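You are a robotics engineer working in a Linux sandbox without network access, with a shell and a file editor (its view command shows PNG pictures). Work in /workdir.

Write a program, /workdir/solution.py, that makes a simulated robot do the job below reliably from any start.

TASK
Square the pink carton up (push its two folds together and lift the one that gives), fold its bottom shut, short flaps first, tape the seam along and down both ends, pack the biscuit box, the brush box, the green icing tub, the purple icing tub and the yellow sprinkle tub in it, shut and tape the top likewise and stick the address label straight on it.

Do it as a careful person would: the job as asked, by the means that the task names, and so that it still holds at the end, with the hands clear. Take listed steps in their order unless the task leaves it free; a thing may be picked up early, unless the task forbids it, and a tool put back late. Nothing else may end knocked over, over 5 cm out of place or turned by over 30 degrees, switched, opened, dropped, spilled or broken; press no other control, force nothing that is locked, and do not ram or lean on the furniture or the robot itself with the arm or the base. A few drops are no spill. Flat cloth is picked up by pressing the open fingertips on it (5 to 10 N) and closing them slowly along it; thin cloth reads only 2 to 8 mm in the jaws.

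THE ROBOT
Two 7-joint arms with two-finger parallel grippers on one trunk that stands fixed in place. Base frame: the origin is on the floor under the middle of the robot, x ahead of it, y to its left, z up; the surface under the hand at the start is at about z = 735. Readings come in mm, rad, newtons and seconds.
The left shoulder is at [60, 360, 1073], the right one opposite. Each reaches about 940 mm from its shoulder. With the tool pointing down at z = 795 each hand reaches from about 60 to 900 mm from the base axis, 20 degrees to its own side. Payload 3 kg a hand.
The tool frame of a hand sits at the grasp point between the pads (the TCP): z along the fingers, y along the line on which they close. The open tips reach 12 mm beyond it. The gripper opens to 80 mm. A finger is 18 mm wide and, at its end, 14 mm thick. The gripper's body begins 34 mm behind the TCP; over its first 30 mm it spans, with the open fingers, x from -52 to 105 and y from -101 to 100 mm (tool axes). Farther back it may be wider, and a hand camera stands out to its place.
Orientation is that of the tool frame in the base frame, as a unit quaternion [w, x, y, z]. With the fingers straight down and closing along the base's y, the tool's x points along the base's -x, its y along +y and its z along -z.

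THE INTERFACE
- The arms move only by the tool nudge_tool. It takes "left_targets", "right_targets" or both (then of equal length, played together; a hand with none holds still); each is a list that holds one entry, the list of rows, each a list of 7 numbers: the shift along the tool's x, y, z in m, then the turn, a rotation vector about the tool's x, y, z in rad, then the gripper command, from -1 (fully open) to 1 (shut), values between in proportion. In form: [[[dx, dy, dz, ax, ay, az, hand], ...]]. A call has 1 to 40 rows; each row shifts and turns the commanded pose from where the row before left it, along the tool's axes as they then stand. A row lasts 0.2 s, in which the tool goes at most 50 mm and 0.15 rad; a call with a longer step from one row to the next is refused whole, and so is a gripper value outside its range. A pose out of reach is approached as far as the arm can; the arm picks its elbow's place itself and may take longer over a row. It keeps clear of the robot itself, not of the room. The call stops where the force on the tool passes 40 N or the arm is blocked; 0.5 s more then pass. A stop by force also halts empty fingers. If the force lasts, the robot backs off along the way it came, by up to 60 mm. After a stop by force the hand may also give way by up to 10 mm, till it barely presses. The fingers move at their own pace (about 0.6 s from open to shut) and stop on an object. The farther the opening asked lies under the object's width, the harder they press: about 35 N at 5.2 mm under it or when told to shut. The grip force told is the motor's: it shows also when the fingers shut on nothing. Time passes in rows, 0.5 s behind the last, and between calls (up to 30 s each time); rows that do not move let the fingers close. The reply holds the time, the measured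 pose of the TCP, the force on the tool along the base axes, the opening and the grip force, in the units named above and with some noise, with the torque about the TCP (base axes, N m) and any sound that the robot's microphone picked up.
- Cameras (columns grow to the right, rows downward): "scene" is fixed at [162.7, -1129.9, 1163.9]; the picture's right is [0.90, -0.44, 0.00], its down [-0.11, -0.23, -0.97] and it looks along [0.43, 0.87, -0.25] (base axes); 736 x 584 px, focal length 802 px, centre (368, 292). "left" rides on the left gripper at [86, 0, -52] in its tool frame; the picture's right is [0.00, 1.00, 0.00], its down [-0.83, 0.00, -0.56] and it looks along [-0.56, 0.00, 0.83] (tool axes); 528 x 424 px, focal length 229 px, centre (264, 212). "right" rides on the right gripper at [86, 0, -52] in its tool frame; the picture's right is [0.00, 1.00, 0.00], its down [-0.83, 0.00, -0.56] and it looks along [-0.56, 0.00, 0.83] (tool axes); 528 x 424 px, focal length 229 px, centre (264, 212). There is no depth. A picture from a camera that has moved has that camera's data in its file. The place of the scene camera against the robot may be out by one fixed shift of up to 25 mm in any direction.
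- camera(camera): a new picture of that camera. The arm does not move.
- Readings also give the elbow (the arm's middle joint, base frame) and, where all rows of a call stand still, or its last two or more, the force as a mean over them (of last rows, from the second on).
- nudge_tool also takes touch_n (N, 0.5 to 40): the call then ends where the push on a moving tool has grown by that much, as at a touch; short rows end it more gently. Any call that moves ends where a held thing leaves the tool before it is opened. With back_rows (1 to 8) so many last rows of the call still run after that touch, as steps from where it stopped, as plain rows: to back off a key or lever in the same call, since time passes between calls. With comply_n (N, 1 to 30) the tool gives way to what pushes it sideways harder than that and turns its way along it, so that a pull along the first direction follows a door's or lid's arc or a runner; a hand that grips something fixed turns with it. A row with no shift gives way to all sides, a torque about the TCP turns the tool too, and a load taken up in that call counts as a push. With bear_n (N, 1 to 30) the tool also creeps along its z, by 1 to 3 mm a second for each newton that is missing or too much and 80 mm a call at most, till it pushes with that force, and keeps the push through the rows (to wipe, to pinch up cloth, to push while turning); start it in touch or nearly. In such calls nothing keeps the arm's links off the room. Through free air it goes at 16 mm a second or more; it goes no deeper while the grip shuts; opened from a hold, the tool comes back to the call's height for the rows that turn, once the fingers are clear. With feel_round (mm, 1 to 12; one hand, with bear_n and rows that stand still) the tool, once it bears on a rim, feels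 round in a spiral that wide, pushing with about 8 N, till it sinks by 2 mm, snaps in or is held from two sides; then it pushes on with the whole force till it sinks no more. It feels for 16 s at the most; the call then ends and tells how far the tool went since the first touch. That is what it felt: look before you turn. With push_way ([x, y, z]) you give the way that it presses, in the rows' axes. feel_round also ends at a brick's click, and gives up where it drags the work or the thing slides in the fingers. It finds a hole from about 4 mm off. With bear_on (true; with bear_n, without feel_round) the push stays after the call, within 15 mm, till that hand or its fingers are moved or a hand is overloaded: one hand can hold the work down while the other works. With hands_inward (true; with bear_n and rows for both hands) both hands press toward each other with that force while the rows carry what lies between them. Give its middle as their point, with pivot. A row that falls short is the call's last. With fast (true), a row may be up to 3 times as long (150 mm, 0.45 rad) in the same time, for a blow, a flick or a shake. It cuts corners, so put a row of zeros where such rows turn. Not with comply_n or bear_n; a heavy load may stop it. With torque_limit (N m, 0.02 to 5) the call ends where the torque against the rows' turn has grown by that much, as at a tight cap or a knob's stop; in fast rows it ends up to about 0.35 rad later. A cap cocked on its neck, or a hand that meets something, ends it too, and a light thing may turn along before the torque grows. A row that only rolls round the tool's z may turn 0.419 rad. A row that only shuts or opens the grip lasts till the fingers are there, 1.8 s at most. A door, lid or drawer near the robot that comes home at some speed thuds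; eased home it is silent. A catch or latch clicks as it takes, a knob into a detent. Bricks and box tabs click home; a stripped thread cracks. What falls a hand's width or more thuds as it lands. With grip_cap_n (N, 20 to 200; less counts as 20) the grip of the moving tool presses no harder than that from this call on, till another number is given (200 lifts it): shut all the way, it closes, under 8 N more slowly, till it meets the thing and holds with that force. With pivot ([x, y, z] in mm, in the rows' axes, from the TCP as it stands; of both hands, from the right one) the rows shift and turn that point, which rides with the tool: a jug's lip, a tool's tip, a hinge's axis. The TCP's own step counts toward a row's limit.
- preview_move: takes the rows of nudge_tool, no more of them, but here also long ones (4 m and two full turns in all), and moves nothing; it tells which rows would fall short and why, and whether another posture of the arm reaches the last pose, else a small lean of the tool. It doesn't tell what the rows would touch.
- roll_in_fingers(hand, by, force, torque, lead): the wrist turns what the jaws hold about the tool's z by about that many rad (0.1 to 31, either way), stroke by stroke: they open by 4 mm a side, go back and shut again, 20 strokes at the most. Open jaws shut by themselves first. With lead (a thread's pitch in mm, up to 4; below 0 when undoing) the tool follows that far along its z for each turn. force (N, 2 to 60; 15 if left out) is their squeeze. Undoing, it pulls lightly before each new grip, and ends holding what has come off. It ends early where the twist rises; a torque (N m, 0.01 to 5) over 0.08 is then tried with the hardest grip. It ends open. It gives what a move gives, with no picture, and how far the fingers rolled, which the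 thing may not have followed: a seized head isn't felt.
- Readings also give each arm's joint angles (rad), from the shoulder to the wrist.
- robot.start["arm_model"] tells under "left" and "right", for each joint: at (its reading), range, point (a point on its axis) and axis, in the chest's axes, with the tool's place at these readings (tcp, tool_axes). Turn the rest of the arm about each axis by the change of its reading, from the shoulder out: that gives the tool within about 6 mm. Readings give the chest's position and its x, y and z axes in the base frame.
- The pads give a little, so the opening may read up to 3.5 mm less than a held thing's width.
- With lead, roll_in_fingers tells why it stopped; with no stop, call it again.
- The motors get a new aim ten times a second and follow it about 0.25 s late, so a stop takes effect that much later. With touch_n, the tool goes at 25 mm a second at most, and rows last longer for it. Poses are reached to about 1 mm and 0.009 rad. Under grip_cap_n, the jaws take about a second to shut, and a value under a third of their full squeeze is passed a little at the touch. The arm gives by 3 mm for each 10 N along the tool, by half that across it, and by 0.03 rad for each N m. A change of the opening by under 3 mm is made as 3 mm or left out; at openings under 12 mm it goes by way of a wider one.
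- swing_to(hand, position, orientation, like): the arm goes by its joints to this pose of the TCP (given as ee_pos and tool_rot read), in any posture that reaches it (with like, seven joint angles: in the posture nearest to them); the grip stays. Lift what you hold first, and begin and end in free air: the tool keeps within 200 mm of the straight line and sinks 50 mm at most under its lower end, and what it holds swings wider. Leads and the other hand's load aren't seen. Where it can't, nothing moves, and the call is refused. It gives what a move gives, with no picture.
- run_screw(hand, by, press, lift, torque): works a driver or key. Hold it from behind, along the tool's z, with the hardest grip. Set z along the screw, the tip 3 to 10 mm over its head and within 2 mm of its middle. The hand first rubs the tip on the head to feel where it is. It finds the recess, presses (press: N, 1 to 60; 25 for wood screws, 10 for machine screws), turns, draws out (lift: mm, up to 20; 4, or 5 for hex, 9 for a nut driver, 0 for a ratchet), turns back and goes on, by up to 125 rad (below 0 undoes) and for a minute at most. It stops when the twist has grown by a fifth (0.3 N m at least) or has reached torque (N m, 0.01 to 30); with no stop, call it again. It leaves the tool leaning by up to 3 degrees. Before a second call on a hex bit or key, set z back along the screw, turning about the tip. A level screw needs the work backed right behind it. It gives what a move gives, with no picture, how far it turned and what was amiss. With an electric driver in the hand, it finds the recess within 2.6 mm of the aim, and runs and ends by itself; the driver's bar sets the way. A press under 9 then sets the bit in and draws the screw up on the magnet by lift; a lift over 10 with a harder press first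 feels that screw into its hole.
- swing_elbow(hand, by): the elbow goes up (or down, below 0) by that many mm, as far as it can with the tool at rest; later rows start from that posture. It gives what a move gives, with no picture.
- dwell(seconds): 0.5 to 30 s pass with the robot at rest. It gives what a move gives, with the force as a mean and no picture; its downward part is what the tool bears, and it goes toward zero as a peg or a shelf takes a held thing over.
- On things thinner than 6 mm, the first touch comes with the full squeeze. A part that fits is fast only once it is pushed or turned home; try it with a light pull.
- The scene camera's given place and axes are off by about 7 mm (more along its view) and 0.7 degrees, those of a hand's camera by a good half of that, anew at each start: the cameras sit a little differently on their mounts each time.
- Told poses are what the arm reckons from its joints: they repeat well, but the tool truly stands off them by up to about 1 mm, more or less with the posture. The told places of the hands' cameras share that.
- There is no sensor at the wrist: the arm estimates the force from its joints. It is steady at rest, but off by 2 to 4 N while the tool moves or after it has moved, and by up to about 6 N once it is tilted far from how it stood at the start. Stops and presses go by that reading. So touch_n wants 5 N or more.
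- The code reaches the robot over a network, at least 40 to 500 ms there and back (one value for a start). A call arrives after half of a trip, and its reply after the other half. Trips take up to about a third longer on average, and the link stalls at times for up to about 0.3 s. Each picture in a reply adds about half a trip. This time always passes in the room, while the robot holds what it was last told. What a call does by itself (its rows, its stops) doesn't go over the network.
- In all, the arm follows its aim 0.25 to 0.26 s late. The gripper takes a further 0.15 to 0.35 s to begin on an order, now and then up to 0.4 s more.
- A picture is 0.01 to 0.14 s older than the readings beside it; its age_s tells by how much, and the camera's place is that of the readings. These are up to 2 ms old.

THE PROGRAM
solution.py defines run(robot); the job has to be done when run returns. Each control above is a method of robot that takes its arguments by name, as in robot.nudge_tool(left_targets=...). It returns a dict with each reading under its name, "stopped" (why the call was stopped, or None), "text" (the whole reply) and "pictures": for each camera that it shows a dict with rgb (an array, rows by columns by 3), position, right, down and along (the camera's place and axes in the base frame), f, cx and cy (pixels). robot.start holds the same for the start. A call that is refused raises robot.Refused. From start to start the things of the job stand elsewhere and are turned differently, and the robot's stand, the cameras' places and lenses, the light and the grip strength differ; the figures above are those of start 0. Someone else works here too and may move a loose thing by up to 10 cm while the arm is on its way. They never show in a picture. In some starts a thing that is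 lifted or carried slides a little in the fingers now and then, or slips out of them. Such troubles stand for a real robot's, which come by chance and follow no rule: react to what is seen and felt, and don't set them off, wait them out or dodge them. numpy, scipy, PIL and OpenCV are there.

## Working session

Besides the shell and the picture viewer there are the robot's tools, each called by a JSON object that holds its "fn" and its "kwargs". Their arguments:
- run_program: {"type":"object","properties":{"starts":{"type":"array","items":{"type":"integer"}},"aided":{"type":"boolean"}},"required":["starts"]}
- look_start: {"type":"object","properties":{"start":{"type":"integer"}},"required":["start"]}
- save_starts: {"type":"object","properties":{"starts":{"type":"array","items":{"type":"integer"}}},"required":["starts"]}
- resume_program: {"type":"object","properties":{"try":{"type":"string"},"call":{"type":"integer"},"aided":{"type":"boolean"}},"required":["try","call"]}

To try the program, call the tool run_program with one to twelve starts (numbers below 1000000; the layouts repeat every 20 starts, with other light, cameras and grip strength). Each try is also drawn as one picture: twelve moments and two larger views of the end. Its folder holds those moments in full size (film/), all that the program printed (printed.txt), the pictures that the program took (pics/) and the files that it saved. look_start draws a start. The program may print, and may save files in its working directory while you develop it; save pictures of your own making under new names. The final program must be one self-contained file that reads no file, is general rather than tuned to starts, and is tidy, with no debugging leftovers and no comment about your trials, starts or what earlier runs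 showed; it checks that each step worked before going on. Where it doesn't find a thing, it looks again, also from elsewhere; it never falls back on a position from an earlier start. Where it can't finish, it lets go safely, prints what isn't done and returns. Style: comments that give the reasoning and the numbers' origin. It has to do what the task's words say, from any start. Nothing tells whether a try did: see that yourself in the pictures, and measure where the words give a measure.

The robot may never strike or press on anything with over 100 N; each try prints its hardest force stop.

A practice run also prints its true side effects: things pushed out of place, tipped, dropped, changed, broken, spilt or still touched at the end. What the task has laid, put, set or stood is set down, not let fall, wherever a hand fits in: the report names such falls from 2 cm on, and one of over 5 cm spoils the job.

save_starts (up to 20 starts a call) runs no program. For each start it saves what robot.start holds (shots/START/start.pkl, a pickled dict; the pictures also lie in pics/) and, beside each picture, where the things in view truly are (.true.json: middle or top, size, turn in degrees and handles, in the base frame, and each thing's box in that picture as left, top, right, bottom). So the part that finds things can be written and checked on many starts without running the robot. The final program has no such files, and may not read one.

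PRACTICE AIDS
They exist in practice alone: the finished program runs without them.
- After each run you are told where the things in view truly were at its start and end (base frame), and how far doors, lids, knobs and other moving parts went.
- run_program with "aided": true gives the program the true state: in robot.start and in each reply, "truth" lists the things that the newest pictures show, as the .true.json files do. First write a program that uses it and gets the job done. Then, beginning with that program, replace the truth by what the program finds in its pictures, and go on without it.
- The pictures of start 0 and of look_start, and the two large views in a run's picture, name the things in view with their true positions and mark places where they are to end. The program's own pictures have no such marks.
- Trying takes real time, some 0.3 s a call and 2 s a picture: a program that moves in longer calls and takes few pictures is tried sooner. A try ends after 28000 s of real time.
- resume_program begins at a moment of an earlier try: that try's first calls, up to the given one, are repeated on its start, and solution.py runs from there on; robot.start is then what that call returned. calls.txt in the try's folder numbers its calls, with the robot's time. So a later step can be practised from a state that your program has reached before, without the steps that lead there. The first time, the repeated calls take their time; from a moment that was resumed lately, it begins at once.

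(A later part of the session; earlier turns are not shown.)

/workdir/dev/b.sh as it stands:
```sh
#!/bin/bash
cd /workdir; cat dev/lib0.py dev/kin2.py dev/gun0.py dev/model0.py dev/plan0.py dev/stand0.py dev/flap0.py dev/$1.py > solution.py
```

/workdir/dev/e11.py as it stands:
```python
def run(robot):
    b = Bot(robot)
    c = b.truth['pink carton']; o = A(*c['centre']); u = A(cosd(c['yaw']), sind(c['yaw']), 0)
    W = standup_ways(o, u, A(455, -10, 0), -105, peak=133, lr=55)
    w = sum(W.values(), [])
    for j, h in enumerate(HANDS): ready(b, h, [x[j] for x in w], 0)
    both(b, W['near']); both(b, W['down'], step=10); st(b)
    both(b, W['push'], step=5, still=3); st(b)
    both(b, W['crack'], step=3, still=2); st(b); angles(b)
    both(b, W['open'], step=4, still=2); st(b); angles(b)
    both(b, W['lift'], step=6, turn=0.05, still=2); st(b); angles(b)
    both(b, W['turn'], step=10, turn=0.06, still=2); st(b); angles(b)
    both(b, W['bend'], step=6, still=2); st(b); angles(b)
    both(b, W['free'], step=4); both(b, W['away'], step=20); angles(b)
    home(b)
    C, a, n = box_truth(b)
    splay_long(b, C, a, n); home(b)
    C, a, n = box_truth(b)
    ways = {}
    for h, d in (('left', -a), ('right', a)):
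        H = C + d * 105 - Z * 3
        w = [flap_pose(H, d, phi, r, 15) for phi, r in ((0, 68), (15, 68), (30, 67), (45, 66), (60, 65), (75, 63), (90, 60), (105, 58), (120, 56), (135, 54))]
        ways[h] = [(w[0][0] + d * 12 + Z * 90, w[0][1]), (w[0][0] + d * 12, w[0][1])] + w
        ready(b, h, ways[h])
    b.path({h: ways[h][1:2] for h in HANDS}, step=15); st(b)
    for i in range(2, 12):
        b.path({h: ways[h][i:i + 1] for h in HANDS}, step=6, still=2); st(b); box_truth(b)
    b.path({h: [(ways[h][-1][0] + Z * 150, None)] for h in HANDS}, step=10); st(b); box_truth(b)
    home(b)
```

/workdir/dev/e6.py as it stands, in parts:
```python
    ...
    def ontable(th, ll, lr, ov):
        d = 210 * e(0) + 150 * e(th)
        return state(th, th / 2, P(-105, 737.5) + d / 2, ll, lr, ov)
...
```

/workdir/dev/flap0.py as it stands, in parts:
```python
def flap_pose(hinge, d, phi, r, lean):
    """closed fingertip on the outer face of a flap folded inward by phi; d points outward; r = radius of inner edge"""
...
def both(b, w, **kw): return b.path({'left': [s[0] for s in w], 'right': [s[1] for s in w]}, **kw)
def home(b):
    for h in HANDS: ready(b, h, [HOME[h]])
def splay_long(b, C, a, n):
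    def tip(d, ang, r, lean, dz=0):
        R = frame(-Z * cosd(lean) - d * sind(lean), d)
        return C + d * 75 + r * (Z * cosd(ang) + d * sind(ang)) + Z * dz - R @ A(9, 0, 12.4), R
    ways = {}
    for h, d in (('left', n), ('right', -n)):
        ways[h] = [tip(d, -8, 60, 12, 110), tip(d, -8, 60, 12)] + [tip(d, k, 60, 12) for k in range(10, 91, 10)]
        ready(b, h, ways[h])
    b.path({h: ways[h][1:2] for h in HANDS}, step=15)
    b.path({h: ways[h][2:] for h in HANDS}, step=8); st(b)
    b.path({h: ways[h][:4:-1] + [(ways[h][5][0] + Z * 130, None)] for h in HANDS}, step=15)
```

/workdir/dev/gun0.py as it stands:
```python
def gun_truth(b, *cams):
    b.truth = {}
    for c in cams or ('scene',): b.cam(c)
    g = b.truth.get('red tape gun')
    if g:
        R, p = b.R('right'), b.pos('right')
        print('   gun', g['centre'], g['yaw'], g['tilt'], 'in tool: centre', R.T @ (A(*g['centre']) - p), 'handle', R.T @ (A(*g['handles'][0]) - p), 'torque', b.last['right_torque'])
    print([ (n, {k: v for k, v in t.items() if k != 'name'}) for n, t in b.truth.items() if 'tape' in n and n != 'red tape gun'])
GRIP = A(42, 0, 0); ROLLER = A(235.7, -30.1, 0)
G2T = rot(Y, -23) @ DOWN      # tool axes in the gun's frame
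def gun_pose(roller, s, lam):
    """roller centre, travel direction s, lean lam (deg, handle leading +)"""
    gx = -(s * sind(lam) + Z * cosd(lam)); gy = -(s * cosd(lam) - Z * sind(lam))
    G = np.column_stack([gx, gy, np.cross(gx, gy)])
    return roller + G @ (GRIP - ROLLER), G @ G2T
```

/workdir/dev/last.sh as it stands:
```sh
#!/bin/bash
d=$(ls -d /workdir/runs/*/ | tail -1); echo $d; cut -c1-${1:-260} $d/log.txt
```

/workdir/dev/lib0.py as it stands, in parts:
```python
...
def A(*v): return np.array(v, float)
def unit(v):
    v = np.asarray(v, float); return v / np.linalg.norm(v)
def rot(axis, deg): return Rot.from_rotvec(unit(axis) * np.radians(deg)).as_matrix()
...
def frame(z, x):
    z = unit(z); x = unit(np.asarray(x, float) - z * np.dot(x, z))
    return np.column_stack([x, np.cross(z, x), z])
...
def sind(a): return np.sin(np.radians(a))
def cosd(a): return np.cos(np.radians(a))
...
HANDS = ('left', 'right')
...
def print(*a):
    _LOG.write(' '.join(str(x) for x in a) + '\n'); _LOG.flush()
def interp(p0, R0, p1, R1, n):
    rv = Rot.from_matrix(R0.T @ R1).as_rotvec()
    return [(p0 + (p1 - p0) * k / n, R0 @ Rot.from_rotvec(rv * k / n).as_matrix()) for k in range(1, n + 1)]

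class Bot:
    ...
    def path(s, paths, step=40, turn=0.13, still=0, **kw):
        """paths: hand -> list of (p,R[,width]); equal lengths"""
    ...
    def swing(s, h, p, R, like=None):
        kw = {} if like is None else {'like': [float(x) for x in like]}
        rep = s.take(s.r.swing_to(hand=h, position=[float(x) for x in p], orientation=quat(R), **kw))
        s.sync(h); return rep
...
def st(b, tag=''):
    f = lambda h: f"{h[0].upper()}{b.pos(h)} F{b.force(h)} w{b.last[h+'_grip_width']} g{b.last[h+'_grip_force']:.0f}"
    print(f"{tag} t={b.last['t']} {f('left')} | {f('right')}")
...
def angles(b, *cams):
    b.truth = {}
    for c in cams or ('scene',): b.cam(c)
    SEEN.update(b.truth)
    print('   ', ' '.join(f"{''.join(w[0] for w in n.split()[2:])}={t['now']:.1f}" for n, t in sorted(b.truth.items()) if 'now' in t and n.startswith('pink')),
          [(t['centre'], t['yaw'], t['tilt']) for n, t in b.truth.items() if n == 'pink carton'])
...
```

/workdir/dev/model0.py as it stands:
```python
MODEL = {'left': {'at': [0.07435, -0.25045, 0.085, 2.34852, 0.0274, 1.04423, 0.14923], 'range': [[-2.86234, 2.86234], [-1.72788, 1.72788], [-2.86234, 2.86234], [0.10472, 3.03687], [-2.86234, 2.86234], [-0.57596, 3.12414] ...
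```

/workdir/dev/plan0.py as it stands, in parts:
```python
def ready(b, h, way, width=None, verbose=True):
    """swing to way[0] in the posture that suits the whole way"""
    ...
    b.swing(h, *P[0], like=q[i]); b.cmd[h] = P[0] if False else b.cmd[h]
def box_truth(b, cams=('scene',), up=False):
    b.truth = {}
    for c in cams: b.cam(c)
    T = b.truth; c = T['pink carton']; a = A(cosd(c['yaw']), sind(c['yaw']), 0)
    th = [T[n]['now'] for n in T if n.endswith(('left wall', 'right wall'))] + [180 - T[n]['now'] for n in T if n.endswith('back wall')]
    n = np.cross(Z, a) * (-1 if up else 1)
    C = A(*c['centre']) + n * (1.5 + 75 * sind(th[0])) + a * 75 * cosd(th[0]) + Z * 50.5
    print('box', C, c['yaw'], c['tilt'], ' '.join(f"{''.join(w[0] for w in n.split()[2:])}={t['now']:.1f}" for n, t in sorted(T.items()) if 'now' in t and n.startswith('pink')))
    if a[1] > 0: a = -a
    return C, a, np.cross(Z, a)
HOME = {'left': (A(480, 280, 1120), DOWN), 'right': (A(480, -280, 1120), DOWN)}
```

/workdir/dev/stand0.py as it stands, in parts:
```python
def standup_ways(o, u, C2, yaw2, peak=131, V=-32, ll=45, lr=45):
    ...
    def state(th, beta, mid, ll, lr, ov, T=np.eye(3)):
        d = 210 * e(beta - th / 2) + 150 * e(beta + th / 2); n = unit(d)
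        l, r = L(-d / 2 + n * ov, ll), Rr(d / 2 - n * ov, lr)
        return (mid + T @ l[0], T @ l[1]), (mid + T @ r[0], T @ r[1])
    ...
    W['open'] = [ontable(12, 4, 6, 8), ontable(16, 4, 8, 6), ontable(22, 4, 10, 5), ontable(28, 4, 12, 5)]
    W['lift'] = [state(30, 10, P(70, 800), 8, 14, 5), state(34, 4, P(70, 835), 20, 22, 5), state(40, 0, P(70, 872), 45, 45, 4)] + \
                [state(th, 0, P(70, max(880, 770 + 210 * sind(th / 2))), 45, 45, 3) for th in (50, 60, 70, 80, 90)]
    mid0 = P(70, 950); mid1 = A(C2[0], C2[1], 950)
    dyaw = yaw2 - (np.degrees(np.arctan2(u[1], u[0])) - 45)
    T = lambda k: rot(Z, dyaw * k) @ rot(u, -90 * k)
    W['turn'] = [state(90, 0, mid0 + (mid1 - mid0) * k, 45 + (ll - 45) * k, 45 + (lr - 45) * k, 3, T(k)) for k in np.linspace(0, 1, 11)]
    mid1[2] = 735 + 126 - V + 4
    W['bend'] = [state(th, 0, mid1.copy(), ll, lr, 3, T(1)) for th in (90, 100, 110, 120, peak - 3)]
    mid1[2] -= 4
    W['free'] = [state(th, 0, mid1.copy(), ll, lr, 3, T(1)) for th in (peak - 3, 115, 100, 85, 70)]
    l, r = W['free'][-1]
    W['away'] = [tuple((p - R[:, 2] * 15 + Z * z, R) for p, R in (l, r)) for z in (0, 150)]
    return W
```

View /workdir/v/a.png

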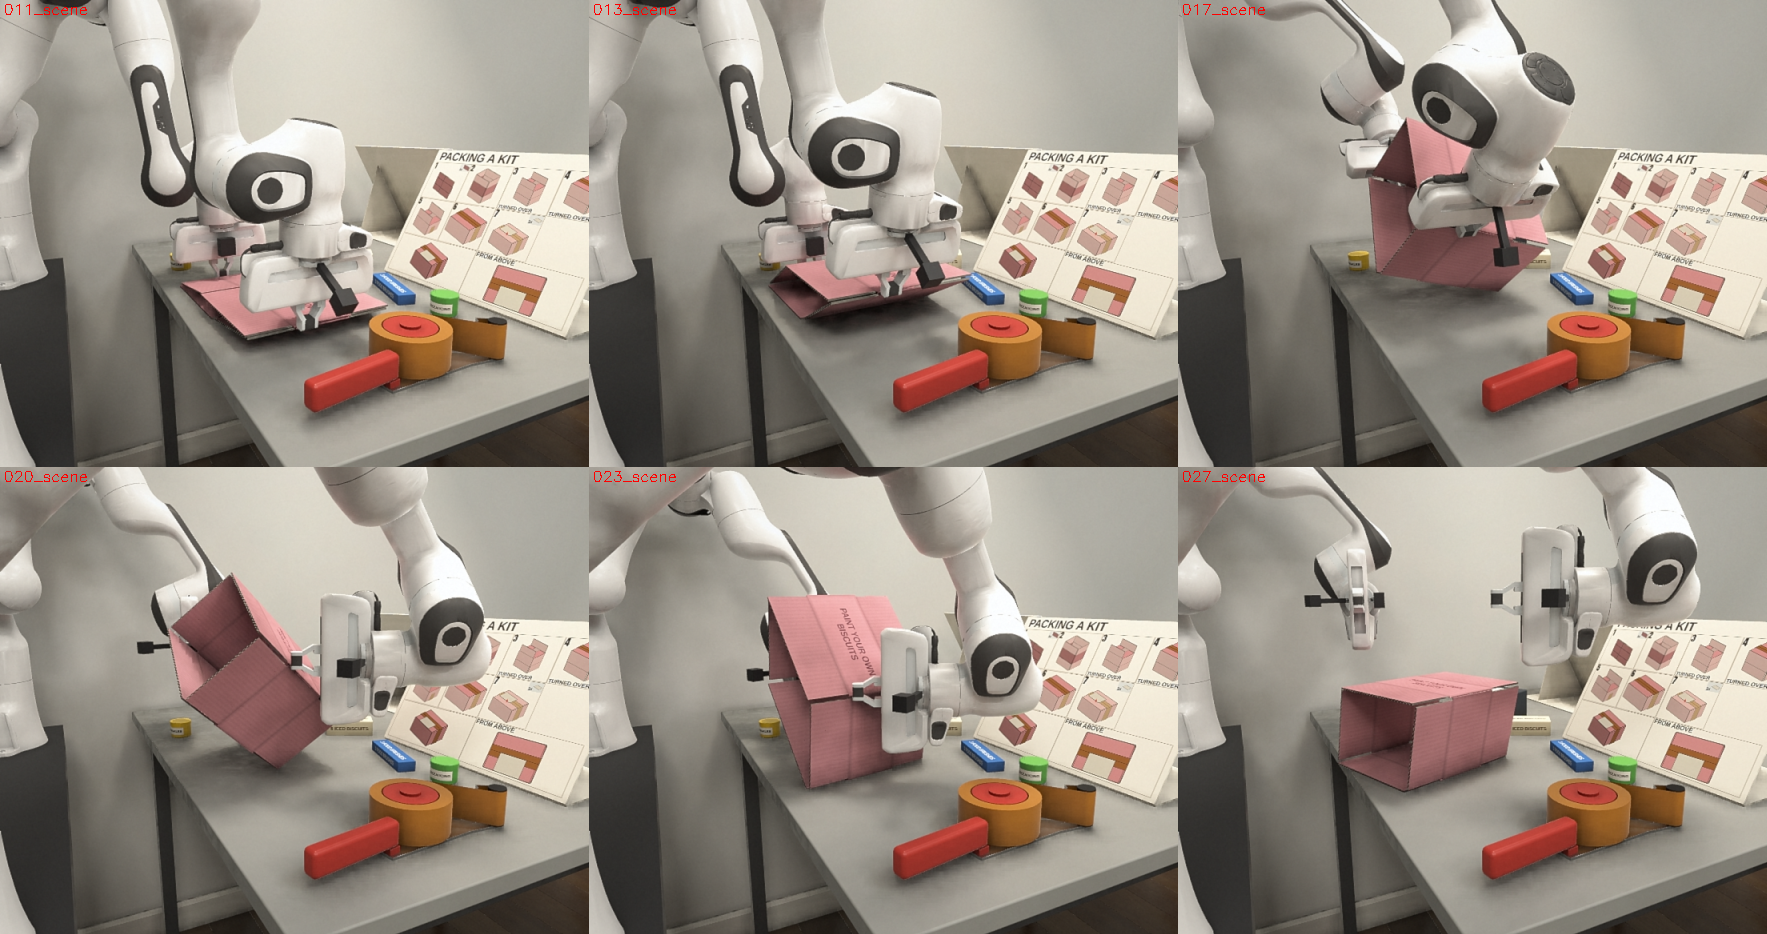

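```bash
cd /workdir; python - <<'E'
s=open('dev/stand0.py').read()
a=s.index("    W['open']"); z=s.index("    W['free']")
s=s[:a]+'''    W['open'] = [ontable(12, 4, 5, 10), ontable(16, 4, 5, 9), ontable(20, 4, 5, 8)]
    W['lift'] = [state(20, 6, P(73, 800), 4, 5, 8), state(20, 0, P(73, 850), 20, 20, 8), state(20, 0, P(73, 925), 45, 45, 8)]
    mid0 = P(73, 925); mid1 = A(C2[0], C2[1], 925)
    dyaw = yaw2 - (np.degrees(np.arctan2(u[1], u[0])) - 45)
    T = lambda k: rot(Z, dyaw * k) @ rot(u, -90)
    W['turn'] = [state(20, 0, mid0 + (mid1 - mid0) * k, 45, 45, 8, rot(u, -90 * k)) for k in np.linspace(0, 1, 11)]
    W['square'] = [state(th, 0, mid1.copy(), 45, 45, ov, T(k)) for th, ov, k in ((30, 6, 0), (40, 4.5, .1), (50, 3.5, .3), (60, 3, .5), (75, 2.5, .75), (90, 2, 1))]
    mid1[2] = 735 + 126 - V + 3
    W['bend'] = [state(th, 0, mid1.copy(), ll, lr, 2, T(1)) for th in (90, 100, 110, 120, peak - 2)]
    mid1[2] -= 3
'''+s[z:].replace('peak - 3','peak - 2').replace('ll, lr, 3,','ll, lr, 2,').replace('V=-32','V=-35')
open('dev/stand0.py','w').write(s)
s=open('dev/e11.py').read()
s=s.replace("    both(b, W['bend']","    both(b, W['square'], step=6, turn=0.06, still=2); st(b); angles(b)\n    both(b, W['bend']").replace("peak=133, lr=55","peak=133, V=-35")
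s=s.replace("    splay_long(b","    if C[2] < 900: return\n    splay_long(b")
open('dev/e11.py','w').write(s)
E
dev/b.sh e11
```

```text
(no output)
```

{"fn": "run_program", "kwargs": {"starts": [4], "aided": true}}

```text
start 4: the program crashed; ended at 62 s after 27 calls; force stops 0; side effects: none; picture: runs/020_start4/film.png
truly, at the start (base frame, mm): pink carton middle [505.0, 48.0, 737.0], turned -88.0 degrees; biscuit box middle [765.0, 119.0, 752.0], turned -30.0 degrees; pink carton inside top [460.0, 46.0, 813.0], turned -88.0 degrees; brush box middle [735.0, -85.0, 745.0], turned -105.0 degrees; green icing tub middle [747.0, -213.0, 753.0], turned -69.0 degrees; purple icing tub middle [537.0, 416.0, 753.0], turned -84.0 degrees; yellow sprinkle tub middle [409.0, 281.0, 753.0], turned -60.0 degrees; address label middle [744.0, 262.0, 810.0], turned -62.0 degrees; pink carton back top flap middle [600.0, -98.0, 746.0], turned to 0.0 degrees (shut 90.0, open 0.0); pink carton right top flap middle [597.0, -128.0, 739.0], turned to -0.0 degrees (shut 90.0, open 0.0); pink carton back wall middle [511.0, -102.0, 746.0], turned to 178.0 degrees (shut 90.0, open 0.0); pink carton right wall middle [513.0, -132.0, 739.0], turned to 2.0 degrees (shut 90.0, open 0.0); pink carton back bottom flap middle [423.0, -106.0, 746.0], turned to 0.0 degrees (shut 90.0, open 0.0); pink carton right bottom flap middle [428.0, -136.0, 739.0], turned to -0.0 degrees (shut 90.0, open 0.0); pink carton front top flap middle [594.0, 52.0, 737.0], turned to 0.0 degrees (shut 90.0, open 0.0); red tape gun middle [541.0, -348.0, 764.0], turned 9.0 degrees
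truly, at the end (base frame, mm): pink carton middle [380.0, 9.0, 861.0], turned -105.0 degrees; biscuit box middle [765.0, 119.0, 752.0], turned -30.0 degrees; pink carton inside top [454.0, -11.0, 906.0], turned -105.0 degrees; brush box middle [735.0, -85.0, 745.0], turned -105.0 degrees; green icing tub middle [747.0, -213.0, 753.0], turned -69.0 degrees; purple icing tub middle [537.0, 416.0, 753.0], turned -84.0 degrees; yellow sprinkle tub middle [409.0, 281.0, 753.0], turned -60.0 degrees; address label middle [744.0, 262.0, 810.0], turned -62.0 degrees; pink carton back bottom flap middle [528.0, -30.0, 950.0], turned to 0.0 degrees (shut 90.0, open 0.0); pink carton right bottom flap middle [426.0, -114.0, 946.0], turned to -0.0 degrees (shut 90.0, open 0.0); pink carton left bottom flap middle [482.0, 93.0, 946.0], turned to 0.0 degrees (shut 90.0, open 0.0); pink carton front bottom flap middle [380.0, 9.0, 950.0], turned to 0.0 degrees (shut 90.0, open 0.0); pink carton back wall middle [528.0, -30.0, 861.0], turned to 89.5 degrees (shut 90.0, open 0.0); pink carton right wall middle [426.0, -114.0, 861.0], turned to 90.5 degrees (shut 90.0, open 0.0); pink carton left wall middle [482.0, 93.0, 861.0], turned to 90.5 degrees (shut 90.0, open 0.0); pink carton back top flap middle [528.0, -30.0, 773.0], turned to 0.5 degrees (shut 90.0, open 0.0)
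truly, parts that move: pink carton back top flap turns from 90 (shut) to 0 (open) degrees: 0 at the start, 0 to 0.5 on the way, 0.5 at the end; pink carton right top flap turns from 90 (shut) to 0 (open) degrees: -0 at the start, -0 to -0 on the way, -0 at the end; pink carton back wall turns from 90 (shut) to 0 (open) degrees: 178 at the start, 46.3 to 178 on the way, 89.5 at the end; pink carton right wall turns from 90 (shut) to 0 (open) degrees: 2 at the start, 2 to 133.8 on the way, 90.5 at the end; pink carton back bottom flap turns from 90 (shut) to 0 (open) degrees: 0 at the start, 0 to 0 on the way, 0 at the end; pink carton right bottom flap turns from 90 (shut) to 0 (open) degrees: -0 at the start, -0 to -0 on the way, -0 at the end; pink carton front top flap turns from 90 (shut) to 0 (open) degrees: 0 at the start, 0 to 0 on the way, 0 at the end; pink carton left wall turns from 90 (shut) to 0 (open) degrees: 2 at the start, 2 to 133.7 on the way, 90.5 at the end
Traceback (most recent call last):
  File "solution.py", line 269, in run
    splay_long(b, C, a, n); home(b)
    ~~~~~~~~~~^^^^^^^^^^^^
  File "solution.py", line 247, in splay_long
    ready(b, h, ways[h])
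    ~~~~~^^^^^^^^^^^^^^^
  File "solution.py", line 180, in ready
    b.swing(h, *P[0], like=q[i]); b.cmd[h] = P[0] if False else b.cmd[h]
    ~~~~~~~^^^^^^^^^^^^^^^^^^^^^
  File "solution.py", line 78, in swing
    rep = s.take(s.r.swing_to(hand=h, position=[float(x) for x in p], orientation=quat(R), **kw))
                 ~~~~~~~~~~~~^^^^^^^^^^^^^^^^^^^^^^^^^^^^^^^^^^^^^^^^^^^^^^^^^^^^^^^^^^^^^^^^^^^
Refused: it found no way there; nothing moved
```

```bash
cd /workdir; dev/last.sh 200; tail -1 $(ls -d runs/*/ | tail -1)calls.txt
```

```text
/workdir/runs/020_start4/
ready left score 0.42 [0.46, -0.03, -0.03, 2.59, 0.12, 0.55, -1.21] -> [-0.24, -0.07, 0.22, 2.62, 1.34, 1.74, -1.0]
ready right score 0.14 [0.49, -0.05, -0.2, 2.6, 0.14, 0.56, -1.43] -> [0.12, 0.85, 0.04, 1.21, 0.73, 2.51, -0.91]
 t=12.4 L[465.3 171.5 749.4] F[-0.5 -0.1  1. ] w0.0 g18 | R[ 478.8 -227.2  756.8] F[ 0.7 -1.4  0.3] w0.0 g19
 t=14.7 L[465.8 160.9 749.1] F[-2.7 29.4  4.1] w0.0 g19 | R[ 479.5 -218.   756.4] F[ -0.8 -28.    4.1] w0.0 g19
 t=16.9 L[465.8 160.9 749. ] F[-2.2 29.5  3.8] w0.0 g19 | R[ 479.1 -216.3  772.6] F[  3.1 -30.    4. ] w0.0 g18
    bbf=0.0 bw=171.8 fbf=0.0 lbf=0.0 ltf=0.0 lw=8.2 rbf=-0.0 rw=8.2 [([505.0, 47.0, 737.0], -88.0, 0)]
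 t=19.9 L[465.1 161.4 748.9] F[-0.7 24.2 -1.6] w0.0 g19 | R[ 479.6 -209.   800.8] F[  1.2 -21.6   5.7] w0.0 g19
    bbf=0.0 bw=160.6 fbf=0.0 lbf=0.0 ltf=0.0 lw=19.4 rbf=-0.0 rw=19.4 [([504.0, 48.0, 737.0], -88.0, 0)]
 t=27.6 L[465.9 157.7 933.8] F[-1.5  3.2 -1.2] w0.0 g18 | R[ 479.2 -210.6  923.3] F[ 2.3 -3.4  1.7] w0.0 g19
    bbf=0.0 bw=139.7 fbf=0.0 lbf=0.0 ltf=0.0 lw=40.3 rbf=-0.0 rtf=-0.0 rw=40.3 [([500.0, 45.0, 890.0], -91.0, 21)]
 t=35.1 L[456.1 174.4 926.1] F[ 0.1  1.5 -1.2] w0.0 g18 | R[ 458.8 -194.8  925.1] F[ 3.2 -2.2  0.4] w0.0 g19
    bbf=0.0 bw=139.9 fbf=0.0 lbf=0.0 ltf=0.0 lw=40.1 rbf=-0.0 rtf=-0.0 rw=40.1 [([418.0, 59.0, 894.0], -106.0, 98)]
 t=39.8 L[404.7 123.2 925.9] F[-1.2  1.2 -0.1] w0.0 g18 | R[ 508.3 -140.4  925. ] F[ 4.5 -2.9 -0.1] w0.0 g18
    bbf=0.0 bw=87.9 fbf=0.0 lbf=0.0 ltf=0.0 lw=92.1 rbf=-0.0 rtf=-0.0 rw=92.1 [([376.0, 10.0, 887.0], -106.0, 95)]
 t=44.3 L[436.   80.1 899.5] F[-2.5  1.3  0.4] w0.0 g18 | R[477.2 -98.  898.7] F[ 3.2 -2.1  0.7] w0.0 g18
    bbf=0.0 bw=46.3 fbf=0.0 lbf=0.0 ltf=0.0 lw=133.7 rbf=-0.0 rw=133.7 [([378.0, -20.0, 861.0], -126.0, 90)]
    bbf=0.0 bw=89.5 fbf=0.0 lbf=0.0 ltf=0.0 lw=90.5 rbf=-0.0 rtf=-0.0 rw=90.5 [([380.0, 9.0, 861.0], -105.0, 90)]
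ready left score 0.36 [-0.86, -0.67, 0.87, 2.33, 0.51, 1.32, -0.25] -> [-0.86, -0.67, 0.87, 2.33, 0.51, 1.32, -0.25]
ready right score 0.68 [-0.14, -0.42, 0.3, 2.36, 0.13, 1.19, 0.08] -> [-0.14, -0.42, 0.3, 2.36, 0.13, 1.19, 0.08]
box [454.1 -10.2 911.5] -105.0 90 bbf=0.0 bw=89.5 fbf=0.0 lbf=0.0 lw=90.5 rbf=-0.0 rtf=-0.0 rw=90.5
ready left score 0.50 [-0.25, 0.48, 1.14, 1.64, -0.31, 1.48, -2.47] -> [-0.04, 0.82, 0.9, 1.54, -0.54, 1.28, -2.45]
ready right score 0.50 [-0.08, -0.36, 0.9, 2.28, 0.12, 0.99, 1.0] -> [-0.32, -0.05, 1.32, 2.53, -0.27, 0.58, 1.48]
26 61.4 s swing_to
```

```bash
cd /workdir; cat > dev/kin2.py <<'E'
class Arm:
    """Kinematics of one arm from robot.start['arm_model'], for many postures at once."""
    # Balls (x, y, z, radius; tool frame) that wrap the gripper's body, its camera and the wrist.
    HAND = np.array([[0, y, -66, 33] for y in (-72, -36, 0, 36, 72)] + [[0, y, -110, 28] for y in (-62, 62)] +
                    [[86, 0, -52, 20], [55, 0, -78, 12], [-36, 0, -66, 18],
                     [0, 0, -115, 44], [0, 0, -160, 46], [0, 0, -207, 52], [0, 0, -240, 46]], float)
    RADII = np.r_[65, 70, 60, 58, 36, 50, 55, HAND[:, 3]]
    def __init__(s, model, chest, side):
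        s.side = side
        s.q0 = np.array(model['at']); s.lim = np.array(model['range'])
        s.pt = np.array(model['point']) + chest; s.ax = np.array([unit(a) for a in model['axis']])
        s.tcp = np.array(model['tcp']) + chest; s.R0 = np.array(model['tool_axes']).T
        s.K = np.array([np.cross(np.eye(3), a) for a in s.ax]); s.K2 = s.K @ s.K
    def fk(s, q):
        d = (q - s.q0)[:, :, None, None]
        Rs = np.eye(3) + np.sin(d) * s.K + (1 - np.cos(d)) * s.K2
        n = len(q); R = np.tile(np.eye(3), (n, 1, 1)); t = np.zeros((n, 3))
        pts = np.empty((n, 7, 3)); axs = np.empty((n, 7, 3))
        for i in range(7):
            pts[:, i] = R @ s.pt[i] + t; axs[:, i] = R @ s.ax[i]
            R = R @ Rs[:, i]; t = pts[:, i] - R @ s.pt[i]
        return R @ s.tcp + t, R @ s.R0, pts, axs
    def balls(s, q):
        P, Q, pts, axs = s.fk(q.reshape(-1, 7))
        elbow, wrist, beam = pts[:, 3], pts[:, 4], -s.side * 80 * axs[:, 5]
        start = wrist - 384 * np.sign(np.sum(axs[:, 4] * (wrist - elbow), 1, keepdims=True)) * axs[:, 4]
        at = lambda k: start + k * (wrist - start)
        links = np.stack([(pts[:, 1] + 2 * pts[:, 2]) / 3, elbow, at(0.2), at(0.45), at(0.72) + beam, wrist + beam, wrist], 1)
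        hand = P[:, None] + s.HAND[:, :3] @ Q.transpose(0, 2, 1)
        return np.concatenate([links, hand], 1).reshape(*q.shape[:-1], -1, 3)
    def ik(s, p, R, q, iters=3):
        for k in range(iters + 1):
            P, Q, pts, axs = s.fk(q)
            e = np.hstack([(p - P) / 300, Rot.from_matrix(R @ Q.transpose(0, 2, 1)).as_rotvec()])
            err = np.abs(e).max(1)
            if k == iters or err.max() < 2e-3: break
            Jt = np.concatenate([np.cross(axs, P[:, None] - pts) / 300, axs], 2)
            dq = (Jt @ np.linalg.solve(Jt.transpose(0, 2, 1) @ Jt + 1e-3 * np.eye(6), e[..., None]))[..., 0]
            q = np.clip(q + dq * np.minimum(1, 0.4 / (np.abs(dq).max(1, keepdims=True) + 1e-9)), s.lim[:, 0], s.lim[:, 1])
        return q, err
    def postures(s, p, R, now, n=90):
        rng = np.random.default_rng(0)
        q = rng.uniform([-1.0, -0.6, -1.0, 1.2, -2.3, -0.3, -3.4], [1.4, 1.0, 1.0, 2.8, 2.3, 2.8, 1.9], (n, 7))
        q[0] = now; q[1:20] = now + rng.normal(0, 0.3, (19, 7))
        q, err = s.ik(p, R, np.clip(q, *s.lim.T), 40)
        keep = []
        for x in q[err < 3e-3]:
            if all(np.abs(x - y).max() > 0.12 for y in keep): keep.append(x)
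        return np.array(keep).reshape(-1, 7)
    def margin(s, q): return np.minimum(q - s.lim[:, 0], s.lim[:, 1] - q).min(-1)
    def follow(s, q, poses):
        """Postures along a path, as the robot's least-motion solver takes them."""
        Q, E = [], []
        for p, R in poses:
            q, err = s.ik(p, R, q); Q.append(q); E.append(err)
        return np.array(Q), np.array(E)
def dense(ways, step=40, turn=0.15):
    """ways: hand -> poses, equal lengths; the same with poses in between"""
    out = {h: [w[0][:2]] for h, w in ways.items()}
    for k in range(1, len(next(iter(ways.values())))):
        n = max(int(np.ceil(max(np.linalg.norm(w[k][0] - w[k - 1][0]) / step, Rot.from_matrix(w[k - 1][1].T @ w[k][1]).magnitude() / turn, 1))) for w in ways.values())
        for h, w in ways.items(): out[h] += interp(*w[k - 1][:2], *w[k][:2], n)
    return out
def gap(a, b):
    """least gap between two arms' balls (..., n, 3); the hands themselves are placed on purpose and left out"""
    d = np.linalg.norm(a[..., :, None, :] - b[..., None, :, :], axis=-1) - Arm.RADII[:, None] - Arm.RADII
    d[..., 7:17, 7:17] = 1e3
    return d.min((-1, -2))
def room(arm, balls):
    """least gap of the arm's balls to the wall, the table, and the robot's trunk"""
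    r = Arm.RADII
    g = np.minimum(535 - balls[..., 1] - r, np.hypot(balls[..., 0] + 20, balls[..., 1]) - 150 - r)
    g[..., :7] = np.minimum(g[..., :7], balls[..., :7, 2] - r[:7] - 830)
    return g.min(-1)
def plan(arms, now, ways):
    """postures at the start of the ways that suit their whole length: list of (score, {hand: q})"""
    P = dense(ways); cand = {}
    for h in HANDS:
        k = arms[h]
        if h not in ways:
            cand[h] = (now[h][None], np.ones(1), np.zeros(1), k.balls(now[h][None])[None]); continue
        q = k.postures(*P[h][0], now[h])
        if not len(q): return []
        Q, E = k.follow(q, P[h]); B = k.balls(Q)
        sc = np.minimum(k.margin(Q).min(0) - 10 * np.maximum(E.max(0) - 0.01, 0), room(k, B).min(0) / 100)
        sc = np.minimum(sc, (B[:, :, 1, 2].min(0) - 1050) / 300)
        # a smooth path, a short swing and an upright elbow are liked
        cost = 0.02 * np.linalg.norm(q - now[h], axis=1) + 0.1 * np.abs(np.diff(Q, axis=0, append=Q[-1:])).max((0, 2)) + 0.03 * np.abs(Q[:, :, [0, 2]]).mean((0, 2))
        top = np.argsort(cost - np.minimum(sc, 0.35))[:12]
        cand[h] = (q[top], sc[top], cost[top], B[::3, top])
    (ql, sl, cl, Bl), (qr, sr, cr, Br) = cand['left'], cand['right']
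    sc = np.minimum(np.minimum(sl[:, None], sr), gap(Bl[:, :, None], Br[:, None]).min(0) / 100)
    tot = np.minimum(sc, 0.3) + 0.3 * (np.minimum(sl, 0.35)[:, None] + np.minimum(sr, 0.35)) - cl[:, None] - cr
    order = np.dstack(np.unravel_index(np.argsort(-tot, axis=None), tot.shape))[0]
    return [(sc[i, j], {'left': ql[i], 'right': qr[j]}) for i, j in order]
E
python - <<'E'
s=open('/workdir/dev/plan0.py').read()
a=s.index("def box_truth")
s='''def ready(b, ways, width=None):
    """swing to the ways' first poses in the postures that suit the whole ways"""
    if not hasattr(b, 'arm'):
        b.arm = {k: Arm(b.r.start['arm_model'][k] if 'arm_model' in b.r.start else MODEL[k], A(0, 0, 1073), sd) for k, sd in zip(HANDS, (1, -1))}
    now = {h: np.array(b.last[h + '_joint angles']) for h in HANDS}
    opts = plan(b.arm, now, ways)
    if width is not None: b.path({h: [(None, None, width)] for h in ways})
    for h in ways:
        for sc, q in opts[:20]:
            try:
                b.swing(h, *ways[h][0][:2], like=q[h]); print('ready', h, '%.2f' % sc, np.round(q[h], 2).tolist()); break
            except b.r.Refused as e: print('refused', h, e)
        else: raise RuntimeError('no swing')
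        opts = [o for o in opts if o[1][h] is q[h] or np.allclose(o[1][h], q[h])]
'''+s[a:]
open('/workdir/dev/plan0.py','w').write(s)
s=open('/workdir/dev/flap0.py').read()
s=s[:s.index('def home')]+'''def home(b):
    for h in HANDS: ready(b, {h: [HOME[h]]})
def outer(h, w, d, up=110, out=50):
    p, R = w[0]
    return [(p + Z * up + d * out + Y * (60 if h == 'left' else -60), R), (p + Z * up, R)] + w
def splay_long(b, C, a, n):
    def tip(d, ang, r, lean, dz=0):
        R = frame(-Z * cosd(lean) - d * sind(lean), d)
        return C + d * 75 + r * (Z * cosd(ang) + d * sind(ang)) + Z * dz - R @ A(9, 0, 12.4), R
    if n[1] < -0.05: n = -n
    ways = {h: outer(h, [tip(d, k, 60, 12) for k in (-8, *range(10, 91, 10))], d, 60) for h, d in (('left', n), ('right', -n))}
    ready(b, ways, 0)
    b.path({h: ways[h][1:3] for h in HANDS}, step=15)
    b.path({h: ways[h][3:] for h in HANDS}, step=8); st(b)
    b.path({h: ways[h][:5:-1] + [(ways[h][6][0] + Z * 130, None)] for h in HANDS}, step=15)
'''
open('/workdir/dev/flap0.py','w').write(s)
E
cat > dev/e12.py <<'E'
def run(robot):
    b = Bot(robot)
    C, a, n = box_truth(b)
    splay_long(b, C, a, n); home(b)
    C, a, n = box_truth(b)
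    ways = {}
    for h, d in (('left', -a), ('right', a)):
        H = C + d * 105 - Z * 3
        w = [flap_pose(H, d, phi, r, 15) for phi, r in ((0, 68), (15, 68), (30, 67), (45, 66), (60, 65), (75, 63), (90, 60), (105, 58), (120, 56), (135, 54))]
        ways[h] = outer(h, [(w[0][0] + d * 12, w[0][1])] + w, d, 60, 0)
    ready(b, ways)
    b.path({h: ways[h][1:3] for h in HANDS}, step=15); st(b)
    for i in range(3, 13):
        b.path({h: ways[h][i:i + 1] for h in HANDS}, step=6, still=2); st(b); box_truth(b)
    b.path({h: [(ways[h][-1][0] + Z * 150, None)] for h in HANDS}, step=10); st(b); box_truth(b)
    home(b)
E
dev/b.sh e12; cat runs/020_start4/calls.txt | tail -5
```

```text
22 52.1 s camera
23 54.2 s swing_to
24 57.2 s swing_to
25 57.4 s camera
26 61.4 s swing_to
```

{"fn": "resume_program", "kwargs": {"try": "runs/020_start4", "call": 24, "aided": true}}

```text
start 4: the program ran to its end; ended at 120 s after 37 calls; force stops 0; side effects: none; picture: runs/021_start4/film.png
truly, at the start (base frame, mm): pink carton middle [505.0, 48.0, 737.0], turned -88.0 degrees; biscuit box middle [765.0, 119.0, 752.0], turned -30.0 degrees; pink carton inside top [460.0, 46.0, 813.0], turned -88.0 degrees; brush box middle [735.0, -85.0, 745.0], turned -105.0 degrees; green icing tub middle [747.0, -213.0, 753.0], turned -69.0 degrees; purple icing tub middle [537.0, 416.0, 753.0], turned -84.0 degrees; yellow sprinkle tub middle [409.0, 281.0, 753.0], turned -60.0 degrees; address label middle [744.0, 262.0, 810.0], turned -62.0 degrees; pink carton back top flap middle [600.0, -98.0, 746.0], turned to 0.0 degrees (shut 90.0, open 0.0); pink carton right top flap middle [597.0, -128.0, 739.0], turned to -0.0 degrees (shut 90.0, open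 0.0); pink carton back wall middle [511.0, -102.0, 746.0], turned to 178.0 degrees (shut 90.0, open 0.0); pink carton right wall middle [513.0, -132.0, 739.0], turned to 2.0 degrees (shut 90.0, open 0.0); pink carton back bottom flap middle [423.0, -106.0, 746.0], turned to 0.0 degrees (shut 90.0, open 0.0); pink carton right bottom flap middle [428.0, -136.0, 739.0], turned to -0.0 degrees (shut 90.0, open 0.0); pink carton front top flap middle [594.0, 52.0, 737.0], turned to 0.0 degrees (shut 90.0, open 0.0); red tape gun middle [541.0, -348.0, 764.0], turned 9.0 degrees
truly, at the end (base frame, mm): pink carton middle [379.0, 10.0, 861.0], turned -104.0 degrees; biscuit box middle [765.0, 119.0, 752.0], turned -30.0 degrees; pink carton inside top [453.0, -9.0, 906.0], turned -104.0 degrees; brush box middle [735.0, -85.0, 745.0], turned -105.0 degrees; green icing tub middle [747.0, -213.0, 753.0], turned -69.0 degrees; purple icing tub middle [537.0, 416.0, 753.0], turned -84.0 degrees; yellow sprinkle tub middle [409.0, 281.0, 753.0], turned -60.0 degrees; address label middle [744.0, 262.0, 810.0], turned -62.0 degrees; pink carton right bottom flap middle [436.0, -81.0, 923.0], turned to 67.9 degrees (shut 90.0, open 0.0); pink carton left bottom flap middle [469.0, 58.0, 922.0], turned to 68.6 degrees (shut 90.0, open 0.0); pink carton back bottom flap middle [553.0, -40.0, 939.0], turned to -45.1 degrees (shut 90.0, open 0.0); pink carton right wall middle [426.0, -115.0, 861.0], turned to 88.0 degrees (shut 90.0, open 0.0); pink carton left wall middle [479.0, 92.0, 861.0], turned to 88.0 degrees (shut 90.0, open 0.0); pink carton front bottom flap middle [353.0, 16.0, 939.0], turned to -45.0 degrees (shut 90.0, open 0.0); pink carton back wall middle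 [527.0, -33.0, 861.0], turned to 92.0 degrees (shut 90.0, open 0.0); red tape gun middle [541.0, -348.0, 764.0], turned 9.0 degrees
truly, parts that move: pink carton back top flap turns from 90 (shut) to 0 (open) degrees: 0 at the start, 0 to 0.9 on the way, 0.6 at the end; pink carton right top flap turns from 90 (shut) to 0 (open) degrees: -0 at the start, -0 to -0 on the way, -0 at the end; pink carton back wall turns from 90 (shut) to 0 (open) degrees: 178 at the start, 46.3 to 178 on the way, 92 at the end; pink carton right wall turns from 90 (shut) to 0 (open) degrees: 2 at the start, 2 to 133.8 on the way, 88 at the end; pink carton back bottom flap turns from 90 (shut) to 0 (open) degrees: 0 at the start, -89.9 to 0 on the way, -45.1 at the end; pink carton right bottom flap turns from 90 (shut) to 0 (open) degrees: -0 at the start, -0 to 127.9 on the way, 67.9 at the end; pink carton front top flap turns from 90 (shut) to 0 (open) degrees: 0 at the start, -0.4 to 0.1 on the way, -0 at the end; pink carton left wall turns from 90 (shut) to 0 (open) degrees: 2 at the start, 2 to 133.7 on the way, 88 at the end
```

```bash
cd /workdir; dev/last.sh 200; tail -1 $(ls -d runs/*/ | tail -1)calls.txt
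```

```text
/workdir/runs/021_start4/
box [454.1 -10.2 911.5] -105.0 90 bbf=0.0 bw=89.5 fbf=0.0 lbf=0.0 lw=90.5 rbf=-0.0 rtf=-0.0 rw=90.5
ready left 0.21 [0.96, -0.51, -0.15, 2.69, -0.26, 0.79, 0.73]
ready right 0.21 [-0.78, 0.99, 1.62, 1.84, -0.8, 1.52, -1.85]
 t=73.1 L[329.6  22.7 927.8] F[-3.7  0.5  5.3] w0.0 g18 | R[579.4 -43.6 927.8] F[ 1.7 -0.1  5.4] w0.0 g19
ready left 0.68 [0.27, -0.4, -0.07, 2.36, -0.03, 1.18, 0.22]
ready right 0.68 [0.06, -0.4, 0.11, 2.36, 0.05, 1.18, 0.15]
box [453.7 -10.6 911.5] -105.0 90 bbf=-45.1 bw=90.6 fbf=-45.1 lbf=0.0 lw=89.4 rbf=-0.0 rtf=-0.0 rw=89.4
ready left 0.31 [0.3, -0.22, 0.02, 2.4, 0.32, 0.97, -1.69]
ready right 0.31 [-0.01, -0.55, 0.36, 2.68, 0.52, 0.9, -1.31]
 t=91.8 L[486.7 115.2 986. ] F[-0.9  0.6 -0.3] w0.0 g18 | R[ 419.5 -137.9  986.4] F[ 1.7 -1.3  0.4] w0.0 g19
 t=93.2 L[484.2 104.  986.2] F[-1.   1.5 -0.8] w0.0 g18 | R[ 423.1 -125.8  986.8] F[ 1.8 -2.1  0.3] w0.0 g19
box [452.7 -10.4 911.5] -104.0 90 bbf=-45.1 bw=91.5 fbf=-45.1 lbf=1.2 ltf=0.0 lw=88.5 rbf=1.5 rtf=-0.0 rw=88.5
 t=95.1 L[480.2  87.6 985. ] F[1.2 3.  0.2] w0.0 g18 | R[ 427.5 -109.   985.2] F[ 1.8 -5.6  2.5] w0.0 g19
box [452.7 -10.4 911.5] -104.0 90 bbf=-45.1 bw=91.5 fbf=-45.1 lbf=15.3 ltf=0.0 lw=88.5 rbf=15.9 rtf=-0.0 rw=88.5
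 t=97.0 L[475.3  72.1 977.2] F[1.3 3.8 0.9] w0.0 g18 | R[431.8 -93.6 978.3] F[-0.4 -4.3  3.5] w0.0 g18
box [452.7 -10.5 911.5] -104.0 90 bbf=-45.1 bw=91.6 fbf=-45.1 lbf=30.0 ltf=0.0 lw=88.4 rbf=30.8 rtf=-0.0 rw=88.4
 t=98.9 L[471.9  58.4 966.7] F[-0.4  2.9  1.4] w0.0 g18 | R[435.6 -80.3 967.9] F[ 0.5 -3.8  4.1] w0.0 g19
box [452.7 -11.4 911.5] -104.0 90 bbf=-45.1 bw=91.5 fbf=-45.1 lbf=45.2 ltf=0.0 lw=88.5 rbf=45.1 rtf=-0.0 rw=88.5
 t=100.8 L[469.6  48.7 954.1] F[-1.2  0.6  3.1] w0.0 g18 | R[438.5 -70.2 954.2] F[ 0.7 -1.7  2.7] w0.0 g19
box [452.4 -12.6 911.5] -105.0 90 bbf=-45.1 bw=91.4 fbf=-45.1 lbf=58.9 ltf=0.0 lw=88.6 rbf=59.5 rtf=-0.0 rw=88.6
 t=102.7 L[468.3  43.  938.1] F[-1.  -0.9  2.8] w0.0 g18 | R[439.6 -64.8 938. ] F[2.5 0.9 5.6] w0.0 g19
box [452.4 -12.6 911.5] -105.0 90 bbf=-45.1 bw=91.4 fbf=-45.0 lbf=73.8 ltf=0.0 lw=88.6 rbf=74.1 rtf=-0.0 rw=88.6
 t=104.6 L[468.1  43.5 926. ] F[-1.8 -2.2  3.8] w0.0 g18 | R[439.2 -65.1 926.8] F[3.  1.9 3.9] w0.0 g19
box [452.4 -12.6 911.5] -105.0 90 bbf=-45.1 bw=91.4 fbf=-45.0 lbf=87.8 ltf=0.0 lw=88.6 rbf=86.7 rtf=-0.0 rw=88.6
 t=106.3 L[468.8  46.  915.5] F[-1.4 -3.5  3.4] w0.0 g18 | R[438.9 -67.6 916.6] F[3.3 1.4 4.5] w0.0 g19
box [452.7 -11.4 911.5] -104.0 90 bbf=-45.1 bw=91.5 fbf=-45.0 lbf=102.1 ltf=0.0 lw=88.5 rbf=100.3 rtf=-0.0 rw=88.5
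 t=108.0 L[470.   50.8 907.1] F[-2.  -4.9  2.8] w0.0 g18 | R[437.1 -72.7 906.6] F[2.  3.4 4. ] w0.0 g19
box [452.7 -11.4 911.5] -104.0 90 bbf=-45.1 bw=91.5 fbf=-45.0 lbf=115.3 ltf=0.0 lw=88.5 rbf=115.0 rw=88.5
 t=109.7 L[471.9  57.6 900.7] F[-3.2 -5.1  4.4] w0.0 g18 | R[435.2 -80.1 900.7] F[3.2 1.8 4. ] w0.0 g18
box [452.7 -11.5 911.5] -104.0 90 bbf=-46.0 bw=91.6 lbf=129.0 ltf=0.0 lw=88.4 rbf=127.9 rtf=-0.0 rw=88.4
 t=113.6 L[ 472.5   59.4 1048.8] F[ 0.2 -1.5 -0.9] w0.0 g18 | R[ 434.7  -81.  1049.4] F[ 1.9 -1.7  1.6] w0.0 g19
box [452.6 -11.  911.5] -104.0 90 bbf=-45.1 bw=92.0 fbf=-45.0 lbf=68.6 ltf=0.0 lw=88.0 rbf=67.9 rtf=-0.0 rw=88.0
ready left 0.68 [0.0, -0.41, 0.16, 2.36, 0.07, 1.18, 0.13]
ready right 0.68 [0.06, -0.4, 0.11, 2.36, 0.05, 1.18, 0.15]
61 119.6 s swing_to
```

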